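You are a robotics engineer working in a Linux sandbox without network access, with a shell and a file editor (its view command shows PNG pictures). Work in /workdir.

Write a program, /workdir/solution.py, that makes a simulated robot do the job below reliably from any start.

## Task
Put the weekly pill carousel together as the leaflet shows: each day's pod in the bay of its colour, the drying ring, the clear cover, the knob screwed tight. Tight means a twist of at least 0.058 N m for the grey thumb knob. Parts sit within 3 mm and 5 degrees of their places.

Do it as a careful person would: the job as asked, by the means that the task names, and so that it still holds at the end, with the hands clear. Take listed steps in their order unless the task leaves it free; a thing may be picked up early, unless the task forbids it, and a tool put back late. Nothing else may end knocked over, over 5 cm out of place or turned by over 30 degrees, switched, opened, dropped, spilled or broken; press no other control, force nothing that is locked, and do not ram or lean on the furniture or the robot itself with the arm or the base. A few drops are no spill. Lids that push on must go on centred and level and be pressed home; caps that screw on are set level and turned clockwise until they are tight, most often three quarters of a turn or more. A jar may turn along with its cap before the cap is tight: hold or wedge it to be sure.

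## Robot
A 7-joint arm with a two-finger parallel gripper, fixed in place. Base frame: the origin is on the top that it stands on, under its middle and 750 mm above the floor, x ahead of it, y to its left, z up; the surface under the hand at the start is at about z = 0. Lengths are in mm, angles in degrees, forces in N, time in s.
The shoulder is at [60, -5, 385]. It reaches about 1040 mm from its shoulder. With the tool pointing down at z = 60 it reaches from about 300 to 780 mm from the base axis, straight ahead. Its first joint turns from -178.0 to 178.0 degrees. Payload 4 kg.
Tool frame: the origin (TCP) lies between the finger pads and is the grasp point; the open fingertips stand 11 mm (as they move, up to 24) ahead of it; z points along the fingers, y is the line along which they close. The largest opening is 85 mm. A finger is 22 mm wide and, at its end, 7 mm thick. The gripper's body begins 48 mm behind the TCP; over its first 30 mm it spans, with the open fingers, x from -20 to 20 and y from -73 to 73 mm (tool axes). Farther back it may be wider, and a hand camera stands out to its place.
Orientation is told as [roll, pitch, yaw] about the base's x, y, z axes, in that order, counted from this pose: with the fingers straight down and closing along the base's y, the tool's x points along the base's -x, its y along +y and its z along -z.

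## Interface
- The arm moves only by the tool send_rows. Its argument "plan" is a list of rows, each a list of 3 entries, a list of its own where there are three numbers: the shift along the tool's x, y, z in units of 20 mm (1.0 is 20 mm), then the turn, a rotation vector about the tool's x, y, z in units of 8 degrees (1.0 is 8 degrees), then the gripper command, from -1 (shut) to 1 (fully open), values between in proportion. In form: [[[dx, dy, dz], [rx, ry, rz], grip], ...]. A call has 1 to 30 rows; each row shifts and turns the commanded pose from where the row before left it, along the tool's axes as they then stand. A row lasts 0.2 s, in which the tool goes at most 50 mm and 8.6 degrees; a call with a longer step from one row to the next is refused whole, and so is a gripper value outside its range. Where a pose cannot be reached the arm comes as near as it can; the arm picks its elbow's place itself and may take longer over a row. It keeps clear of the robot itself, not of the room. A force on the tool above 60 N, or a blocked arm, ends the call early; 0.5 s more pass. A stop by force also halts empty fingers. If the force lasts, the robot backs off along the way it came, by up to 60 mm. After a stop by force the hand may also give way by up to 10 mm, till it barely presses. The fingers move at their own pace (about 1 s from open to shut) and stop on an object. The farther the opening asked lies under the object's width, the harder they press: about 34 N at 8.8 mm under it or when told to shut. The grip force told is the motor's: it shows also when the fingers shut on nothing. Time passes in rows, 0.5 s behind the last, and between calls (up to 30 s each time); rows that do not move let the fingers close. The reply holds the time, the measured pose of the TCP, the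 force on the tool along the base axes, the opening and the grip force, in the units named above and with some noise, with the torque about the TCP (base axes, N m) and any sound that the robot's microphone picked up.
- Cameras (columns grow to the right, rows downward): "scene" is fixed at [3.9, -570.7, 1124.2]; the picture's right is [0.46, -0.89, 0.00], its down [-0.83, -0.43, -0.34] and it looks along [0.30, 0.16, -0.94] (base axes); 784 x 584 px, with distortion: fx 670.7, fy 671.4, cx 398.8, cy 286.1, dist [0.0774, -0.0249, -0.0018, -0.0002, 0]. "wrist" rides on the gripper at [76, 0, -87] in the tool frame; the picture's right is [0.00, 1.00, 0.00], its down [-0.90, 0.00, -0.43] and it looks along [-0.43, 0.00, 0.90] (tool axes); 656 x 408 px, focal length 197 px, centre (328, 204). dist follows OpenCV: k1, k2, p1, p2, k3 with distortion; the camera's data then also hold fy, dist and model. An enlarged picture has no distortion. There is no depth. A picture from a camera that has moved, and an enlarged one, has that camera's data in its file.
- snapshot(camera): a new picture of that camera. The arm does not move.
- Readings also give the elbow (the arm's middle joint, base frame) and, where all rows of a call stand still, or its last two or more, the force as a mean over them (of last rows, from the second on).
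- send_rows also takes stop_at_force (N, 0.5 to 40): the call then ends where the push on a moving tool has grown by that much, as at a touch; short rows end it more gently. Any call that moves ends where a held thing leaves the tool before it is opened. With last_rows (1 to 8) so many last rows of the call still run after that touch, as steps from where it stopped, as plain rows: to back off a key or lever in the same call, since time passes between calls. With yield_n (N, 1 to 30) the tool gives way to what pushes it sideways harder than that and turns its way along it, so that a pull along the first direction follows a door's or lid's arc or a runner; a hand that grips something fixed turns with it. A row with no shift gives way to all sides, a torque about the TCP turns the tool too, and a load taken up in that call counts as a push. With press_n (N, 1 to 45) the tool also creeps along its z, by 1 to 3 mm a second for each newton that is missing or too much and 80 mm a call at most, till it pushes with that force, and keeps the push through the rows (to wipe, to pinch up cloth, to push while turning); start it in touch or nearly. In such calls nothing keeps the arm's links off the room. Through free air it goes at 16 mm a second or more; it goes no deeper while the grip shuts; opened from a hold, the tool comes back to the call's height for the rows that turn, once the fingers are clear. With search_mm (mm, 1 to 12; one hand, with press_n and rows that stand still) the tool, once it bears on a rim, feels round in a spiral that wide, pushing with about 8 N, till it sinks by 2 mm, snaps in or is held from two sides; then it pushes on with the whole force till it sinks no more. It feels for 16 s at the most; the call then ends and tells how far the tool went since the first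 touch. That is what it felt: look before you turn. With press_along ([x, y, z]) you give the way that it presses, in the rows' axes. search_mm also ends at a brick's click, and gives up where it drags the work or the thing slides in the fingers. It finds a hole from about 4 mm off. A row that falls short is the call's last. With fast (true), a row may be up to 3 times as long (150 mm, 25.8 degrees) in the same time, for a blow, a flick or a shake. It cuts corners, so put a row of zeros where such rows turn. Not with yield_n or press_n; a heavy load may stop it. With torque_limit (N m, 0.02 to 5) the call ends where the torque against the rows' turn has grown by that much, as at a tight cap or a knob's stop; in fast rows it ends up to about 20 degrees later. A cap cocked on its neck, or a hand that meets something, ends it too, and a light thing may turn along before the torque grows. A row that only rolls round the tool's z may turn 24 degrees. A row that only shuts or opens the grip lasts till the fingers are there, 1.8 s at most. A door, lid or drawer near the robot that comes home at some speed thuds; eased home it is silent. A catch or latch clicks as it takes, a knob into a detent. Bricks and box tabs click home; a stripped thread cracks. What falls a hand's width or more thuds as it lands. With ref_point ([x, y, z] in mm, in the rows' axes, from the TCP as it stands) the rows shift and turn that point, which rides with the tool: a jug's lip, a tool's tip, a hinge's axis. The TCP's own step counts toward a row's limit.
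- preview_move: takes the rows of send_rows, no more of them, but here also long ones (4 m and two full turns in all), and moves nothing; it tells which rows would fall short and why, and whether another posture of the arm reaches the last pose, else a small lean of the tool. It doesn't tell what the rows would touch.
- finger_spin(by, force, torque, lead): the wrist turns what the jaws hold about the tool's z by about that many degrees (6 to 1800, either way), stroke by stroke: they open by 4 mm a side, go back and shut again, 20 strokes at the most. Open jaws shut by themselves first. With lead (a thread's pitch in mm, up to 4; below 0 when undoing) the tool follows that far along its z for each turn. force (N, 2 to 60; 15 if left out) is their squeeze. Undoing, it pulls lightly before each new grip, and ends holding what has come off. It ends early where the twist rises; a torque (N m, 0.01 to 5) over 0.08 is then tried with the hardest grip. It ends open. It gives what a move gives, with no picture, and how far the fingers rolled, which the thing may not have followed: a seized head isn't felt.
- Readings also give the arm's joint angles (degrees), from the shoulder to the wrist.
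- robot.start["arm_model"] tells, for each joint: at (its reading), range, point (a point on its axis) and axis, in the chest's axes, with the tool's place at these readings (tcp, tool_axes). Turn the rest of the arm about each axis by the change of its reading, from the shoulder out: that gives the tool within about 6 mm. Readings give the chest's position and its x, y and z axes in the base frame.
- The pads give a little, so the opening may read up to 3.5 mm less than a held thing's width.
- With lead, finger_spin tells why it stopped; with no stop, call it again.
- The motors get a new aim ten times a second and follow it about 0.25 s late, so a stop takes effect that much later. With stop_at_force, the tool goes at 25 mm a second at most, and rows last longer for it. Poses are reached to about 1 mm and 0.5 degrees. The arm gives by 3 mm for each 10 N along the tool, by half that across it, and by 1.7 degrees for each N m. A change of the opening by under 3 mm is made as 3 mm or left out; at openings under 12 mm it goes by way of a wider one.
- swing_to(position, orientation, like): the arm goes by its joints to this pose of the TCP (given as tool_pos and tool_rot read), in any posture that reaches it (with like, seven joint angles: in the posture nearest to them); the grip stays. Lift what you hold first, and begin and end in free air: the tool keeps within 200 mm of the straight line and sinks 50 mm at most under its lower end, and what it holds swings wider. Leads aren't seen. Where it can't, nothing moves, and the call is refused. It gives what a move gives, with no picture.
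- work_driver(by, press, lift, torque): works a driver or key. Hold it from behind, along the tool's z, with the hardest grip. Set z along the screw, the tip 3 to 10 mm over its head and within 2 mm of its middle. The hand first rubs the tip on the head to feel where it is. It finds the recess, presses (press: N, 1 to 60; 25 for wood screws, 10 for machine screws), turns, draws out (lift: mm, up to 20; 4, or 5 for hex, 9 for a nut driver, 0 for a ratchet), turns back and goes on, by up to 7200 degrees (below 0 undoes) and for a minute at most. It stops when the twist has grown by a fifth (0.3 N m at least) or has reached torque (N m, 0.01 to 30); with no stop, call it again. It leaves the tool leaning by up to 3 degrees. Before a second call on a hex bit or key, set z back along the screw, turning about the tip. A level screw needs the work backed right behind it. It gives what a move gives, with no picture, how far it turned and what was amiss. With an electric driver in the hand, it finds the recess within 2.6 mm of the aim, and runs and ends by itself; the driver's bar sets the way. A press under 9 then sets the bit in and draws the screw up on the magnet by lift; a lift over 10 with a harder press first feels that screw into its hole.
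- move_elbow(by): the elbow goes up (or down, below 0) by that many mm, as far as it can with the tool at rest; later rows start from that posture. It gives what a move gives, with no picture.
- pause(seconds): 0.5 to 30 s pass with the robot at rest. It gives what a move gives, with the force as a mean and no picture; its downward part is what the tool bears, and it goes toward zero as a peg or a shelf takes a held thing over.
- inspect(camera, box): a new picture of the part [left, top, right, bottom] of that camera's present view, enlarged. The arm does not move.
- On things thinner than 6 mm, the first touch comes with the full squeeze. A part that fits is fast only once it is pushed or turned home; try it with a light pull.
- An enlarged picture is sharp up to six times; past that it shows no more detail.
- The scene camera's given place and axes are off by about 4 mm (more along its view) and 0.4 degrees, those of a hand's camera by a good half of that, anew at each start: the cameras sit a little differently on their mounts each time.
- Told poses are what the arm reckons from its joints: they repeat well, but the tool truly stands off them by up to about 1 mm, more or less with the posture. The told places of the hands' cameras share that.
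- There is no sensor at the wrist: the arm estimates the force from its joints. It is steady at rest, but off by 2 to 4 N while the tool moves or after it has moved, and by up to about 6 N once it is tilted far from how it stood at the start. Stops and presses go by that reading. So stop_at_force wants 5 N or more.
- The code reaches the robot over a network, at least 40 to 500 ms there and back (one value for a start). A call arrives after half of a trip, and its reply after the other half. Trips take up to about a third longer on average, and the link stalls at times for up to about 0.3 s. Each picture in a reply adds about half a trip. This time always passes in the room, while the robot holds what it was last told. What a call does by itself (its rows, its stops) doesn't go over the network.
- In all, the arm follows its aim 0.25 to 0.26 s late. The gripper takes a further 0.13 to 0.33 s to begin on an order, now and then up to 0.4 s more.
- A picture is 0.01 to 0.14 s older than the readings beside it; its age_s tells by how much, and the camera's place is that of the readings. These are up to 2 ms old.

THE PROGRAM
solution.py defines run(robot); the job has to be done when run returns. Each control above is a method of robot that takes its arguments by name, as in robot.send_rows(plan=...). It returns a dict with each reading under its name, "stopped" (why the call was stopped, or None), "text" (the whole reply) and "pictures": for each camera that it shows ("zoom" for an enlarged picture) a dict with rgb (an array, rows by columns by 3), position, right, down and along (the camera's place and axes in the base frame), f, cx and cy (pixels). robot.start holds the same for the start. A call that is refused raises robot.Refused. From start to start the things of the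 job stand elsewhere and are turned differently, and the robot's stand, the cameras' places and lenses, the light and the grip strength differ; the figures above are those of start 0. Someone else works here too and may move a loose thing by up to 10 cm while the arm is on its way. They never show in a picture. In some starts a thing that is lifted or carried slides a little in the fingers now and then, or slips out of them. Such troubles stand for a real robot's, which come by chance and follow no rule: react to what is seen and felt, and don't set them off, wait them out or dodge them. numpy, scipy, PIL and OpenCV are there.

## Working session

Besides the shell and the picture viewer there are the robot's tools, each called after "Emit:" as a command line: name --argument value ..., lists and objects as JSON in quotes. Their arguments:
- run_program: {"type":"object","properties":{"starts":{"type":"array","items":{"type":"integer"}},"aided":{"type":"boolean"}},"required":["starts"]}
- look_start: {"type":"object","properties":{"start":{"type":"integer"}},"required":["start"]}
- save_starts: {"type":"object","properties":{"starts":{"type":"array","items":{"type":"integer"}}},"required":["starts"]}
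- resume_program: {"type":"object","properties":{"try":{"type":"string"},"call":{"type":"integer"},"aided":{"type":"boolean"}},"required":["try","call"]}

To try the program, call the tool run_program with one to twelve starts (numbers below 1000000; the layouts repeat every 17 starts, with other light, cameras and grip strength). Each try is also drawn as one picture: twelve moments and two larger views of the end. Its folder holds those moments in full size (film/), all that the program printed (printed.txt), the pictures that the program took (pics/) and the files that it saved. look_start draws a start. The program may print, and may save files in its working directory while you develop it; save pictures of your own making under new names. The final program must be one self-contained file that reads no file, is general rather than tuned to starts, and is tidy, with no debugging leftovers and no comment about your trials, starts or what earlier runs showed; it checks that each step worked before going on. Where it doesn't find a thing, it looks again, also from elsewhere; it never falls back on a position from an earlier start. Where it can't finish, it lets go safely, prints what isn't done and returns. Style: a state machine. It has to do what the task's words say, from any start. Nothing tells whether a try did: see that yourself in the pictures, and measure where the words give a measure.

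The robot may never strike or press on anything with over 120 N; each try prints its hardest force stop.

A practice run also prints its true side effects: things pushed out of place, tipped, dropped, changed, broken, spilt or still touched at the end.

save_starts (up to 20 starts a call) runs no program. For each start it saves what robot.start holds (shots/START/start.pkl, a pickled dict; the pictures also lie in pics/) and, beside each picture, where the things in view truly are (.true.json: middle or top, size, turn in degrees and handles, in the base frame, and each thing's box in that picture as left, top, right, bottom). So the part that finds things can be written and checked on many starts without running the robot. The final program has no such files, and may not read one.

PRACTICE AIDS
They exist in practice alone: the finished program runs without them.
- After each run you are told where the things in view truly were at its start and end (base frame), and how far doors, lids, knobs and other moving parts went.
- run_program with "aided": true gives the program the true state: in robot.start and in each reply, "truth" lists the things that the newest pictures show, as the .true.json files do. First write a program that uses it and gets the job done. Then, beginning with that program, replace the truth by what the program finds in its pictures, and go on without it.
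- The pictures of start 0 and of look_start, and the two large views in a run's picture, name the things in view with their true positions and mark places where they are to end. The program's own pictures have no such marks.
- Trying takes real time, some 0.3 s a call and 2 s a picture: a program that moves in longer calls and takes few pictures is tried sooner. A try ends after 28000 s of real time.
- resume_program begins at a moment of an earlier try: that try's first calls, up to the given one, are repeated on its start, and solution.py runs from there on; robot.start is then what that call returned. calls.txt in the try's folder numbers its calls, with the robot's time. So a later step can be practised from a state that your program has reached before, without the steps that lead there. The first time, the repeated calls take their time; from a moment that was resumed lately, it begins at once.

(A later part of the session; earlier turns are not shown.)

```bash
cd /workdir; wc -l parts/*.py dev/*.py; cat parts/80_work.py
```

```text
    96 parts/10_geom.py
    81 parts/20_kin.py
   156 parts/30_solid.py
    75 parts/40_view.py
   317 parts/50_shapes.py
   169 parts/60_find.py
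   162 parts/70_arm.py
   390 parts/80_work.py
   129 parts/85_plan.py
   197 parts/90_main.py
  1772 dev/_sol.py
     5 dev/build.py
    65 dev/common.py
     9 dev/ed.py
    45 dev/exp_base.py
    22 dev/lg.py
    36 dev/lib0.py
     6 dev/load.py
    99 dev/measure.py
     7 dev/pv.py
     8 dev/t1.py
    15 dev/t2.py
     7 dev/t3.py
    13 dev/t4.py
    21 dev/t5.py
    18 dev/t6.py
    26 dev/t7.py
    30 dev/t8.py
    10 dev/t9.py
    14 dev/t_kin.py
    64 dev/x_log.py
    31 dev/x_survey.py
  4095 total
# ----------------------------------------------------------------------------
# What is known of the workplace
# ----------------------------------------------------------------------------

BOARD_TOP = 11.0


@dataclass(eq=False)
class Part:
    """seat: its place in the base's frame. frame: where it lies loose, if that is known."""

    name: str
    shape: Shape
    seat: np.ndarray
    day: int = None
    frame: np.ndarray = None
    certainty: float = 0.0
    fallen: bool = False
    fitted: bool = False

    @property
    def centre(self):
        return apply(self.frame, self.shape.middle)


@dataclass(eq=False)
class Hold:
    """A way to hold a part: the tool's pose in the part's frame and the width between the fingers."""

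    part: Part
    tool: np.ndarray
    width: float
    for_assembly: bool
    cost: float

    def balls(self):
        """The hand with the part in it."""
        corners = apply(inverse(self.tool), self.part.shape.corners)
        return np.vstack([hand_balls(self.width), at_height(corners, 3)])


class Workplace:
    """The desk, the base and the parts, as last seen."""

    CELL = 4.0

    def __init__(self, kinematics):
        self.kinematics, self.base = kinematics, Base()
        self.desk = self.base_frame = self.hold = None
        self.furniture = []
        pods = [Part(f"{DAYS[day]}'s pod", POD, self.base.bay(day) @ shift([Base.BAY_RADIUS, 0, Base.FLOOR]), day)
                for day in (2, 1, 0, 6, 5, 4, 3)]
        self.ring = Part("the drying ring", RING, shift(Base.HUB_TOP * Z))
        self.cover = Part("the cover", COVER, shift(Base.RIM_TOP * Z))
        self.knob = Part("the knob", KNOB, shift((Base.RIM_TOP + COVER.height) * Z))
        self.parts = pods + [self.ring, self.cover, self.knob]
        self.cells = plane_grid(*DESK[[0, 2]].T.ravel(), self.CELL)
        self.wood, self.clutter, self.weight = np.zeros((3, *self.cells.shape[:2]), np.float32)

    def set_desk(self, desk):
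        self.desk, self.furniture = desk, furniture(desk)

    def loose(self, but=None):
        return [part for part in self.parts if part.frame is not None and part is not but]

    def missing(self):
        held = self.hold and self.hold.part
        return [part for part in self.parts if part.frame is None and not part.fitted and part is not held]

    def carousel(self, margin=0.0):
        """The base and what has been put on it, as solids."""
        if self.base_frame is None:
            return []
        return self.base.solids(self.base_frame, margin) + [
            solid for part in self.parts if part.fitted
            for solid in part.shape.solids(self.base_frame @ part.seat, margin)]

    def boards(self):
        wooden = cv2.morphologyEx(np.uint8(self.wood > 0.4 * self.weight), cv2.MORPH_OPEN, np.ones((5, 5), np.uint8))
        outlines = [cv2.boxPoints(cv2.minAreaRect(contour)) * self.CELL + DESK[0]
                    for contour in cv2.findContours(wooden, cv2.RETR_EXTERNAL, cv2.CHAIN_APPROX_SIMPLE)[0]
                    if cv2.contourArea(contour) * self.CELL ** 2 > 4000]
        return [Prism(self.desk, outline, -20, BOARD_TOP - 3, 3) for outline in outlines]

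    def space(self, balls, but=None, close=False):
        """Room for travelling or, with small margins, for working close to things."""
        top = Prism(pose(), rectangle(-3000, 3000, -3000, 3000), -500, 0, 2 if close else 24)
        loose = [solid for part in self.loose(but) for solid in part.shape.solids(part.frame, 2.5 if close else 8)]
        rest = self.carousel(1) + self.boards() if close else self.carousel(8)
        return Space(self.kinematics, [top] + self.furniture + loose + rest, balls)

    def free_spots(self, radius):
        """Places on the bare desk where a part of that radius can be set down."""
        size = 2 * int((radius + 20) / self.CELL) + 1
        taken = (self.clutter >= 0.35 * self.weight) | (self.wood > 0.4 * self.weight)
        free = (cv2.blur(np.float32(taken), (size, size)) < 0.01) & within(DESK, self.cells, -radius - 80)
        spots = apply(self.desk, self.cells[::5, ::5][free[::5, ::5]])
        solids = self.carousel() + STAND + [solid for part in self.loose() for solid in part.shape.solids(part.frame)]
        return spots[clearance(spots[:, None] + 20 * Z, np.array([radius + 45]), solids + self.furniture) > 0]


# ----------------------------------------------------------------------------
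# Looking with the wrist camera
# ----------------------------------------------------------------------------

GOOD_SUPPORT = 0.62


class Eyes:
    """Takes the pictures and keeps the workplace up to date."""

    def __init__(self, arm, work):
        self.arm, self.work = arm, work
        self.mount, self.white = np.eye(4), np.ones(3)

    def snapshot(self, camera="wrist"):
        picture = self.arm.robot.snapshot(camera=camera)["pictures"][camera]
        screens = hand_screens(self.arm.tool, self.arm.width) + STAND + MAST + self.work.furniture
        return View(picture, self.mount if camera == "wrist" else np.eye(4), screens)

    def zoom(self, wide, centre, radius):
        """An enlarged picture of a ball in the wide view, which was taken from this same place."""
        pixels = wide.project(centre + radius * unit(list(itertools.product((-1, 0, 1), repeat=3))))
        middle = np.clip((pixels.max(0) + pixels.min(0)) / 2, 0, wide.size)
        half = np.maximum(np.ptp(pixels, axis=0) / 2, wide.size / 12)
        box = np.clip([middle - half, middle + half], 0, wide.size - 1).astype(int).ravel().tolist()
        picture = self.arm.robot.inspect(camera="wrist", box=box)["pictures"]["zoom"]
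        return View(picture, self.mount, hand_screens(self.arm.tool, self.arm.width))

    def look_at(self, centre, radius, distance, lean=20.0, unlike=()):
        """Put the wrist camera about that far from a point and that much off the vertical.

        unlike: earlier views, whose directions are to be avoided.
        """
        arm, work = self.arm, self.work
        space = work.space(work.hold.balls() if work.hold else hand_balls(arm.opening))
        out = heading(centre - arm.kinematics.shoulder)
        tilts = [turn(Y, pitch) for pitch in (45, 25, 0, -25, -45, -65)] + [turn(X, 25), turn(X, -25)]
        R = np.array([turn(Z, out) @ tilt @ turn(Z, yaw) @ FINGERS_DOWN for tilt in tilts for yaw in range(15, 360, 30)])
        sights = [(turn(Y, -slant)[:, 2], distance * far)
                  for slant in ((-5,) if work.hold else (0, 12, 24)) for far in (1, 1.3, 1.7)]
        goals = np.concatenate([pose(R, centre - R @ (CAMERA + far * sight)) for sight, far in sights])
        eyes = goals[:, :3, 3] + goals[:, :3, :3] @ CAMERA
        penalty = (2 * np.maximum(0, abs(angle_between(eyes - centre, Z) - lean) - 6)
                   + 120 * (np.linalg.norm(eyes - centre, axis=1) / distance - 1) + 3 * (15 - space.hand_gap(goals)))
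        for view in unlike:
            penalty += 8 * np.maximum(0, 35 - angle_between(eyes - centre, view.eye - centre))
        usable = (angle_between(eyes - centre, Z) < 60) & (goals[:, 2, 3] > 100)
        goals, eyes, penalty = goals[usable], eyes[usable], penalty[usable]
        index, postures, awkward = space.postures(goals, [0, 35, -35, 75, -75])
        cost = penalty[index] + 0.5 * awkward + 0.6 * abs(postures - arm.posture).max(1)
        rim, tries = centre + at_height(circle(radius, 8), 0), 0
        for k in np.argsort(cost)[:600]:
            if any(solid.hides(eyes[index[k]], rim).sum() > 2 for solid in STAND + work.furniture):
                continue
            if arm.travel(space, postures[k], goals[index[k]]):
                return self.snapshot()
            tries += 1
            if tries == 8:
                break
        return None

    def tour(self, step, distance, first=None):
        """Wide views of the whole desk, the nearest places first."""
        spots = [apply(self.work.desk, [x, y, 20]) for x in np.arange(DESK[0, 0] + step / 2, DESK[2, 0], step)
                 for y in np.arange(DESK[0, 1] + 0.6 * step, -100, 0.7 * step)]
        here = self.arm.tool[:3, 3] if first is None else first
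        spots += [] if first is None else [first]
        while spots:
            here = spots.pop(np.linalg.norm(np.array(spots) - here, axis=1).argmin())
            wide = self.look_at(here, 15, distance, 10)
            if wide is not None:
                yield wide

    # The desk and the base

    def locate_desk(self, views):
        """Turn the hand on the spot to add views all round, and recognise the desk in them."""
        arm = self.arm
        views.append(self.snapshot())
        for _ in range(2):
            roll = (arm.posture[6] + 300) % 360 - 180
            if arm.swing(np.r_[arm.posture[:6], np.clip(roll, -165, 165)]):
                views.append(self.snapshot())
        desk, quality = find_desk(views, self.overview())
        self.work.set_desk(desk)
        return quality > 0.72

    def spot_base(self, views):
        """Look for the base by its colours."""
        work = self.work
        guess, score = best_of(spot_base(view, work.desk, work.base, self.white) for view in views)
        return guess if score > 0.3 else None

    def sight_base(self, wide, guess, leeway, screens=(), depths=(0,)):
        """An enlarged picture of the base, and the pose that it shows or None."""
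        base, middle = self.work.base, apply(guess, Base.middle)
        view = self.zoom(wide, middle, Base.RADIUS + 6 + leeway)
        view.screens += screens
        rotations = turn(Z, heading(guess[:3, 0]) + np.arange(-9.0, 10.0, 3.0))
        starts = [guess] + [likely_poses(base, view, view.channels / 3, middle + depth * unit(middle - view.eye),
                                         rotations, leeway, 1)[0] for depth in depths]
        slack = (20, 20, 1 + max(depths), 0.1, 0.1, 10)
        frame, quality = best_of(fit(base, start, [view], slack, (2, 2, 1.5, 1, 1)) for start in starts)
        return view, frame if quality > GOOD_SUPPORT else None

    def calibrate(self, guess):
        """From views all round the base learn its pose, how the wrist camera sits and what white looks like."""
        work, sightings, views = self.work, [], []
        for lean, distance in ((5, 260), (40, 220), (40, 220), (40, 220), (40, 320)):
            work.base_frame = guess
            wide = self.look_at(apply(guess, Base.middle), Base.RADIUS, distance, lean, views)
            if wide is None:
                continue
            views.append(wide)
            view, frame = self.sight_base(wide, guess, 18, depths=(0, -7, 7))
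            if frame is not None:
                sightings.append((view, frame))
                guess = frame
        if len(sightings) < 4:
            return False
        frame, mount = calibrate(work.base, sightings)
        for view in views + [view for view, _ in sightings]:
            view.frame = view.told @ mount
        if min(support(work.base, frame, [view], 1.0) for view, _ in sightings) < GOOD_SUPPORT:
            return False
        rim = apply(frame, at_height(circle((Base.RADIUS + Base.RIM_INSIDE) / 2, 36), Base.RIM_TOP))
        white = np.median(np.vstack([view.sample(view.rgb, view.project(rim)) for view, _ in sightings]), 0)
        work.base_frame, self.mount, self.white = frame, mount, white / white.mean()
        for view in views:
            self.map_desk(view)
        return True

    def track_base(self, wide, screens=()):
        """The base's pose as this view shows it, if it still stands about where it stood."""
        frame = self.sight_base(wide, self.work.base_frame, 8, screens)[1]
        if frame is not None:
            self.work.base_frame = pose(turn(Z, heading(frame[:3, 0])), frame[:3, 3] * [1, 1, 0])
        return frame

    def recover_base(self):
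        """Find the base again after it has been moved."""
        work = self.work
        for wide in self.tour(400, 330, work.base_frame[:3, 3]):
            guess = self.spot_base([wide])
            for start in [work.base_frame] + ([] if guess is None else [guess]):
                frame = self.sight_base(wide, start, 18)[1]
                if frame is not None:
                    work.base_frame = pose(turn(Z, heading(frame[:3, 0])), frame[:3, 3] * [1, 1, 0])
                    return True
        return False

    # Loose parts

    def map_desk(self, wide):
        """Add what the view shows of boards and clutter; near views count most."""
        work = self.work
        ground = apply(work.desk, work.cells)
        weight = wide.sees(ground) * (unit(wide.eye - ground)[..., 2] > 0.55)
        weight = weight * (300 / np.linalg.norm(wide.eye - ground, axis=-1)) ** 4
        edges = cv2.dilate(edge_maps(wide.channels / 4).max(0), np.ones((3, 3), np.uint8))
        work.wood += weight * wide.sample(wood_mask(wide, self.white), wide.project(ground + BOARD_TOP * Z))
        work.clutter += weight * wide.sample(edges, wide.project(ground))
        work.weight += weight

    def likeness(self, part, frame, view, wide):
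        """Whether a thing of the part's outline is that part, going by colour, bore and skirt."""
        shape, sight = part.shape, unit(view.eye - frame[:3, 3]) @ frame[:3, :3]
        end = shape.height if sight[2] > 0 else 0
        if shape is POD:
            inside = apply(frame, 0.7 * POD.corners + 0.3 * POD.middle)
            return view.sample(day_masks(view, self.white)[part.day], view.project(inside)).mean() > 0.2
        middle, around = (view.project(apply(frame, at_height(circle(radius), end))) for radius in (4.5, 8))
        bored = np.linalg.norm(view.sample(view.channels, middle) - view.sample(view.channels, around), axis=1).mean() > 1
        inside = view.project(apply(frame, shape.middle + at_height(circle(7), 0)))
        red, green, blue = np.median(view.sample(view.rgb, inside), 0) / self.white + 1
        if shape is KNOB:
            return not bored and 1.11 < blue / red < 1.7 and red < green
        if shape is RING and abs(sight[2]) < 0.4:
            return 0.9 < blue / red < 1.15
        skirted = support(COVER.bodies[0], frame @ shift((end - COVER.height) * Z), [wide], 2.0) > 0.62
        return bored and skirted == (shape is COVER)

    def examine(self, wide, point, parts, leeway=24):
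        """Enlarge what lies towards the point: the view, and the part that fits best with its support and pose."""
        view = self.zoom(wide, point, max(part.shape.radius for part in parts) + 8 + leeway)
        on_base = any(solid.hides(wide.eye, 2 * point[None] - wide.eye)[0] for solid in self.work.carousel(10))
        found = [(None, 0.0, None)]
        for part in parts:
            levels = (5, 26, 48) if on_base and part.fallen else (5,)
            for tumbled, level in itertools.product({False, part.fallen}, levels):
                centre = point + (view.eye - point) * (level + part.shape.middle[2] - point[2]) / (view.eye - point)[2]
                frame, quality = search(part.shape, view, centre, leeway, tumbled)
                if part.shape is COVER:
                    frame = fit(COVER, frame, [view, wide], restraint=above_desk(COVER))[0]
                if quality > GOOD_SUPPORT and self.likeness(part, frame, view, wide):
                    found.append((part, quality, frame))
        return view, *best_of(found)

    def scan(self, wide):
        """Note boards and clutter, and any part that was missing or has been moved."""
        work, masks = self.work, day_masks(wide, self.white)
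        self.map_desk(wide)
        for day, mask in enumerate(masks):
            patch = apply(work.base_frame @ work.base.bay(day), work.base.patch)
            outline = wide.project(1.2 * patch - 0.2 * patch.mean(0))
            cv2.fillConvexPoly(mask, np.clip(outline, -999, 1999).astype(np.int32), 0)
        for day, point in spot_parts(wide, work.desk, masks):
            parts = [part for part in work.loose() + work.missing() if part.day == day]
            known = [part.shape.handle.solid(part.frame, 6) for part in work.loose() if day in (None, part.day)]
            if not any(part.fallen for part in parts):
                known += work.carousel(2)
            if parts and not any(solid.hides(wide.eye, 2 * point[None] - wide.eye)[0] for solid in known):
                _, part, quality, frame = self.examine(wide, point, parts)
                if part and (part.frame is None or quality > min(part.certainty, 0.85)):
                    part.frame, part.certainty = frame, quality

    def survey(self, parts, first=None):
        """Look over the desk, if need be a second time from closer by, until these parts are found."""
        for wide in itertools.chain(self.tour(400, 330, first), self.tour(260, 240)):
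            self.scan(wide)
            if all(part.frame is not None for part in parts):
                return True
        return False

    def measure(self, part):
        """The exact pose of a loose part, from two sides; False if it is not where it was seen."""
        views, guesses = [], []
        for _ in range(4):
            wide = self.look_at(part.centre, part.shape.radius, 210, 25, views)
            if wide is None:
                return False
            self.scan(wide)
            view, found, _, frame = self.examine(wide, part.centre, [part], 14)
            if not found:
                return False
            views, guesses = views[-1:] + [view], guesses[-1:] + [frame]
            part.frame = frame
            if len(views) == 2:
                frame = settle(part.shape, guesses, views)[0]
                if min(support(Contour(part.shape.handle), frame, [view], 0.8) for view in views) > 0.7:
                    part.frame, part.certainty = frame, 1.0
                    return True
        return False

    def confirm(self, part):
        """Whether the loose part is still where it was measured, as seen from where the hand is now."""
        view = self.zoom(self.snapshot(), part.centre, part.shape.radius + 14)
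        frame, quality = fit(Contour(part.shape.handle), part.frame, [view], (1, 1, 1, 1, 1, 1), (2.5, 2, 1.2, 0.8))
        return quality > 0.5 and near(frame @ shift(part.shape.middle), part.frame @ shift(part.shape.middle), 3.5, 7)

    # Parts in the hand and in place

    def in_hand(self, wide):
        """Correct the hold by how the part is seen to sit between the fingers; False if it is not seen there."""
        hold, tool = self.work.hold, self.arm.tool
        shape, guess = hold.part.shape, tool @ inverse(hold.tool)
        view = self.zoom(wide, apply(guess, shape.middle), shape.radius + 22)
        views = [view, wide] if shape is COVER else [view]

        def squeezed(frame):
            return (frame[:3, :3] @ hold.tool[:3, 1] - tool[:3, 1]) / np.radians(0.7)

        frame, quality = settle(shape, [guess], views, squeezed)
        if quality < 0.88:
            pivot = tool @ shift((fingertip(hold.width) - 7) * Z)
            slides = [pivot @ nudge([x, 0, z, 0, angle, 0]) @ inverse(pivot) @ guess
                      for x, z, angle in itertools.product((-5, 0, 5), (0, 5), (-14, 0, 14))]
            frame, quality = settle(shape, slides, views, squeezed)
        if quality > 0.5:
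            hold.tool = inverse(frame) @ tool
        return quality > 0.5

    def in_place(self, part):
        """Look at the part's place from two sides: the part's pose in the base's frame, or None."""
        work, views = self.work, []
        for _ in range(2):
            wide = self.look_at(apply(work.base_frame @ part.seat, part.shape.middle), 15, 200, 25, views)
            apparent = None if wide is None else self.track_base(wide, [part.shape.handle.solid(work.base_frame @ part.seat, 1)])
            if apparent is None:
                return None
            view = self.zoom(wide, apply(apparent @ part.seat, part.shape.middle), part.shape.radius + 22)
            view.screens += [work.base.wall.solid(apparent, 0.5), work.base.post.solid(apparent), work.base.stud.solid(apparent)]
            view.screens += [POD.handle.solid(apparent @ frame) for frame in work.base.pods.values()]
            view.frame = work.base_frame @ inverse(apparent) @ view.frame
            views.append(view)
        frame, quality = settle(part.shape.handle, [work.base_frame @ part.seat], views)
        return inverse(work.base_frame) @ frame if quality > GOOD_SUPPORT else None
```

```bash
cd /workdir; cat parts/90_main.py parts/85_plan.py
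```

```text
# ----------------------------------------------------------------------------
# The job, as a state machine: each state returns the next one
# ----------------------------------------------------------------------------

SQUEEZE = 10.0
TOUCH = 8.0


class Assembly:
    PATIENCE = 12

    def __init__(self, robot):
        self.arm = Arm(robot)
        self.work = Workplace(self.arm.kinematics)
        self.eyes = Eyes(self.arm, self.work)
        self.first_views = []
        self.part = self.planned_hold = self.visit = self.last_seen = None
        self.seating = self.tight = False

    def run(self):
        state, visits = self.find_desk, Counter()
        while state:
            visits[state, self.part] += 1
            state = state() if visits[state, self.part] <= self.PATIENCE else self.give_up

    def holding(self):
        return self.arm.width > self.work.hold.width - 0.7 * SQUEEZE

    # Finding things

    def find_desk(self):
        if self.eyes.locate_desk(self.first_views):
            return self.find_base
        inward = unit((self.arm.kinematics.shoulder - self.arm.tool[:3, 3]) * [1, 1, 0])
        self.arm.slide(shift(30 * inward + 30 * Z) @ self.arm.tool)
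        return self.find_desk if len(self.first_views) < 12 else self.give_up

    def find_base(self):
        views, self.first_views = self.first_views + [self.eyes.snapshot()], []
        for group in itertools.chain([views, [self.eyes.snapshot("scene")]], ([wide] for wide in self.eyes.tour(400, 330))):
            guess = self.eyes.spot_base(group)
            if guess is not None:
                return self.find_parts if self.eyes.calibrate(guess) else self.find_base
        return self.give_up

    def find_parts(self):
        self.eyes.survey(self.work.parts)
        return self.next_part

    def next_part(self):
        self.part = next((part for part in self.work.parts if not part.fitted), None)
        self.last_seen = None
        return self.measure if self.part else self.stand_clear

    def find_again(self):
        self.part.frame = None
        return self.measure if self.eyes.survey([self.part], self.last_seen) else self.give_up

    def measure(self):
        self.arm.grip(FULL_OPENING)
        if self.part.frame is None:
            return self.find_again
        self.last_seen = self.part.centre
        return self.approach if self.eyes.measure(self.part) else self.find_again

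    # Taking a part

    def approach(self):
        for self.planned_hold, self.visit in plan_transfers(self.work, self.part, self.arm.posture):
            self.arm.grip(self.visit.opening)
            if self.arm.travel(self.work.space(hand_balls(self.visit.opening)), self.visit.posture, self.visit.before):
                return self.grasp if self.eyes.confirm(self.part) else self.measure
        return self.measure

    def grasp(self):
        arm, hold = self.arm, self.planned_hold
        if arm.slide(self.visit.at, 5, stop_at_force=TOUCH) and self.eyes.confirm(self.part):
            arm.grip(hold.width - SQUEEZE)
            if -5 < arm.width - hold.width < 3:
                self.work.hold, self.part.frame = hold, None
                arm.slide(shift(LIFT * Z) @ arm.aim, 6)
                return self.carry
            arm.grip(self.visit.opening)
        arm.slide(self.visit.before)
        return self.measure

    def lost(self):
        self.last_seen = self.arm.tool[:3, 3] * [1, 1, 0] + 20 * Z
        self.work.hold, self.part.fallen = None, True
        self.arm.slide(shift(40 * Z) @ self.arm.tool)
        return self.measure

    # Putting it down

    def carry(self):
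        arm, work = self.arm, self.work
        if not self.holding():
            return self.lost
        seen = self.eyes.in_hand(self.eyes.snapshot())
        for self.seating in (True, False) if seen and work.hold.for_assembly else (False,):
            for self.visit in (seatings if self.seating else restings)(work, work.hold, arm.posture)[:6]:
                if arm.travel(work.space(work.hold.balls()), self.visit.posture, self.visit.before):
                    return self.line_up if self.seating else self.set_aside
                if not self.holding():
                    return self.lost
        return self.give_up

    def set_aside(self):
        self.arm.slide(shift(-1.5 * Z) @ self.visit.at, 4, stop_at_force=TOUCH)
        if not self.holding():
            return self.lost
        self.part.frame = self.arm.tool @ inverse(self.work.hold.tool)
        self.let_go()
        return self.measure

    def let_go(self):
        self.arm.grip(self.work.hold.width + RELEASE)
        self.work.hold = None
        self.arm.slide(shift((self.visit.before[2, 3] - self.arm.tool[2, 3]) * Z) @ self.arm.aim)

    def line_up(self):
        """Bring the part over its place, going by pictures that show both it and the base."""
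        arm, hold, shape = self.arm, self.work.hold, self.part.shape
        for _ in range(5):
            if not self.holding():
                return self.lost
            wide = self.eyes.snapshot()
            if not self.eyes.in_hand(wide):
                return self.carry
            frame = arm.tool @ inverse(hold.tool)
            base = self.eyes.track_base(wide, [shape.handle.solid(frame, 2)])
            if base is None:
                return self.recover_base
            seat = base @ self.part.seat
            if shape.round:
                seat = pose(align(frame[:3, 2], Z) @ frame[:3, :3], seat[:3, 3])
            self.home = seat @ hold.tool
            over = shift(shape.hover * Z) @ seat
            if near(frame, over, 1.2, 1.5):
                break
            arm.slide(over @ hold.tool, 6)
        return self.insert

    def recover_base(self):
        if not self.eyes.recover_base():
            return self.give_up
        return self.carry if self.work.hold else self.check

    def insert(self):
        arm, hold, shape = self.arm, self.work.hold, self.part.shape
        visits = put_downs(self.work, hold, (self.home @ inverse(hold.tool))[None], arm.posture, shape.guided)
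        if not visits:
            hold.for_assembly = False
            return self.carry
        arm.slide(visits[0].at, 3, stop_at_force=TOUCH)
        if not self.holding():
            return self.lost
        short = arm.tool[2, 3] - visits[0].at[2, 3]
        if shape is KNOB:
            return self.tighten
        if short > 2.5:
            arm.slide(shift(shape.hover * Z) @ self.home)
            return self.line_up
        self.let_go()
        return self.check

    def tighten(self):
        return None

    def check(self):
        part, work = self.part, self.work
        part.fitted = True
        self.arm.grip(FULL_OPENING)
        frame = self.eyes.in_place(part)
        if frame is not None:
            if part.shape.round:
                frame = pose(align(Z, frame[:3, 2]), frame[:3, 3])
            if near(frame @ shift(part.shape.middle), part.seat @ shift(part.shape.middle), 2.6, 4.5):
                if part.shape is POD:
                    work.base.pods[part.day] = frame
                return self.next_part
        part.fitted, part.fallen = False, True
        part.frame = work.base_frame @ part.seat
        return self.measure

    # Ending

    def stand_clear(self):
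        return None

    def give_up(self):
        print("Not done:", ", ".join(part.name for part in self.work.parts if not part.fitted))
        return None


def run(robot):
    Assembly(robot).run()
# ----------------------------------------------------------------------------
# Planning how to take a part and how to put it down
# ----------------------------------------------------------------------------

TILTS = (0, 15, -15, 30, -30, 44, -44, 57, -57)
RELEASE = 6.0
LIFT = 50.0


@dataclass(eq=False)
class Visit:
    """A straight way in to the tool pose 'at' from the pose 'before', which is reached in 'posture'."""

    before: np.ndarray
    posture: np.ndarray
    at: np.ndarray
    cost: float
    opening: float = FULL_OPENING
    onward: np.ndarray = None


def holds(part):
    """All the ways to hold a part from above: the fingers close level with it and may lean about that line."""
    shape, found = part.shape, []
    spins = range(0, 360, 15 if shape.round else 180)
    for (rank, grip), spin, tilt, floor in itertools.product(enumerate(shape.grips), spins, TILTS, shape.floors):
        angle, x, y, width = grip
        R = turn(Z, angle + spin - 90) @ turn(Y, tilt) @ FINGERS_DOWN
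        touch = (floor - 8 * (rank > 0)) - 7 * R[2, 2] + PAD_HALF_WIDTH * abs(R[2, 0])
        tool = pose(R, [x, y, touch] - (fingertip(width) - 7) * R[:, 2])
        cost = 0.8 * abs(tilt) + 3 * abs(shape.height - 6 - touch) * (rank == 0) + 8 * rank
        if touch < shape.height:
            found.append(Hold(part, tool, width, rank == 0 and (tilt == 0 or shape is not KNOB), cost))
    return found


def pick_ups(work, part, candidates):
    """For the holds that the arm can take: (hold, visit), the most convenient first."""
    found = []
    for width, spare in itertools.product({hold.width for hold in candidates}, (22, 10)):
        group = [hold for hold in candidates if hold.width == width]
        at = part.frame @ np.array([hold.tool for hold in group])
        up = Z - at[:, 2, 1:2] * at[:, :3, 1]
        before, lifted = shift(55 * unit(up - at[:, :3, 2])) @ at, shift(LIFT * Z) @ at
        opening = min(FULL_OPENING, width + spare)
        shut, opened = (work.space(hand_balls(w), part, close=True) for w in (width, opening))
        roomy = work.space(hand_balls(opening))
        usable = np.flatnonzero((shut.hand_gap(at) > 0) & (roomy.hand_gap(before) > 0))
        index, postures, awkward = opened.postures(at[usable])
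        index = usable[index]
        cost = (np.array([hold.cost for hold in group])[index] + awkward + 25 * (spare < 20)
                + 100 * abs(at[index, 2, 1]) + 4 * np.maximum(0, 6 - opened.hand_gap(at)[index]))
        order = np.argsort(cost)
        keep = order[[np.sum(index[order[:n]] == index[k]) < 3 for n, k in enumerate(order)]] if len(order) else order
        index, postures, cost = index[keep], postures[keep], cost[keep]
        early, can_enter = opened.glide(postures, at[index], before[index])
        late, can_lift = shut.glide(postures, at[index], lifted[index])
        for k in np.flatnonzero(can_enter & can_lift & (roomy.gap(early) > 0)):
            i = index[k]
            found.append((group[i], Visit(before[i], early[k], at[i], cost[k], opening, late[k])))
    return sorted(found, key=lambda entry: entry[1].cost)


def put_downs(work, hold, targets, posture, guided=0.0, costs=0.0):
    """Visits that bring the held part to one of the target poses, the most convenient first.

    Where the hand has no room, the visit ends up to 'guided' mm over the target.
    """
    opened = work.space(hand_balls(hold.width + RELEASE), hold.part, close=True)
    shut = work.space(hand_balls(hold.width), hold.part, close=True)
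    roomy = work.space(hold.balls(), hold.part)
    tools = targets @ hold.tool
    low, high = np.full((2, len(tools)), np.inf)
    for rise in np.arange(guided, -1, -1.0):
        raised = shift(rise * Z) @ tools
        low[(opened.hand_gap(raised) > 0) & (shut.hand_gap(raised) > 0)] = rise
    for rise in np.arange(110.0, 45.0, -10.0):
        high[roomy.hand_gap(shift(rise * Z) @ tools) > 4] = rise
    usable = np.flatnonzero(np.isfinite(low + high))
    low, high, costs = low[usable, None], high[usable, None], np.broadcast_to(costs, len(tools))[usable]
    at, before = shift(low * Z) @ tools[usable], shift(high * Z) @ tools[usable]
    index, postures, awkward = opened.postures(at)
    cost = costs[index] + 2 * low[index, 0] + awkward + 0.2 * abs(postures - posture).max(1)
    keep = np.argsort(cost)[:40]
    index, cost = index[keep], cost[keep]
    early, smooth = shut.glide(postures[keep], at[index], before[index])
    return [Visit(before[index[k]], early[k], at[index[k]], cost[k])
            for k in np.flatnonzero(smooth & (roomy.gap(early) > 0))]


def seatings(work, hold, posture):
    """Visits that put the held part in its place."""
    shape = hold.part.shape
    spins = pose(turn(Z, np.arange(0.0, 360.0, 15 if shape.round else 360)))
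    return put_downs(work, hold, work.base_frame @ hold.part.seat @ spins, posture, shape.guided)


def restings(work, hold, posture):
    """Visits that stand the held part upright on the bare desk, within easy reach."""
    spots = work.free_spots(np.linalg.norm(hold.part.shape.corners[:, :2], axis=1).max())
    here = work.kinematics.forward(posture)[0][0, :3, 3]
    reach = np.linalg.norm((spots - work.kinematics.shoulder)[:, :2], axis=1)
    room = clearance(spots[:, None] + 100 * Z, np.zeros(1), work.furniture + STAND, 160.0)
    costs = np.maximum(0, abs(reach - 490) - 130) + 160 - room + 0.1 * np.linalg.norm(spots - here, axis=1)
    chosen = []
    for k in np.argsort(costs):
        if len(chosen) < 6 and all(np.linalg.norm(spots[k] - spots[other]) > 60 for other in chosen):
            chosen.append(k)
    yaws = np.arange(0.0, 360.0, 20.0)
    targets = pose(turn(Z, yaws), spots[chosen, None]).reshape(-1, 4, 4)
    return put_downs(work, hold, targets, posture, costs=np.repeat(costs[chosen], len(yaws)))


def plan_transfers(work, part, posture):
    """Ways to take the part, best first: such that it can go straight to its place or else be taken anew."""
    candidates = holds(part)
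    for group, onward in (([hold for hold in candidates if hold.for_assembly], seatings), (candidates, restings)):
        plans, known = [], {}
        for hold, visit in pick_ups(work, part, group):
            kind = tuple(hold.tool[2].round(3)) if part.shape.round else hold
            if kind not in known and len(plans) < 40:
                known[kind] = onward(work, hold, visit.onward)
            if known.get(kind):
                second = min(other.cost + 0.2 * abs(other.posture - visit.onward).max() for other in known[kind])
                plans.append((visit.cost + second + 0.1 * abs(visit.posture - posture).max(), hold, visit))
        for _, hold, visit in sorted(plans, key=lambda plan: plan[0])[:6]:
            yield hold, visit
```

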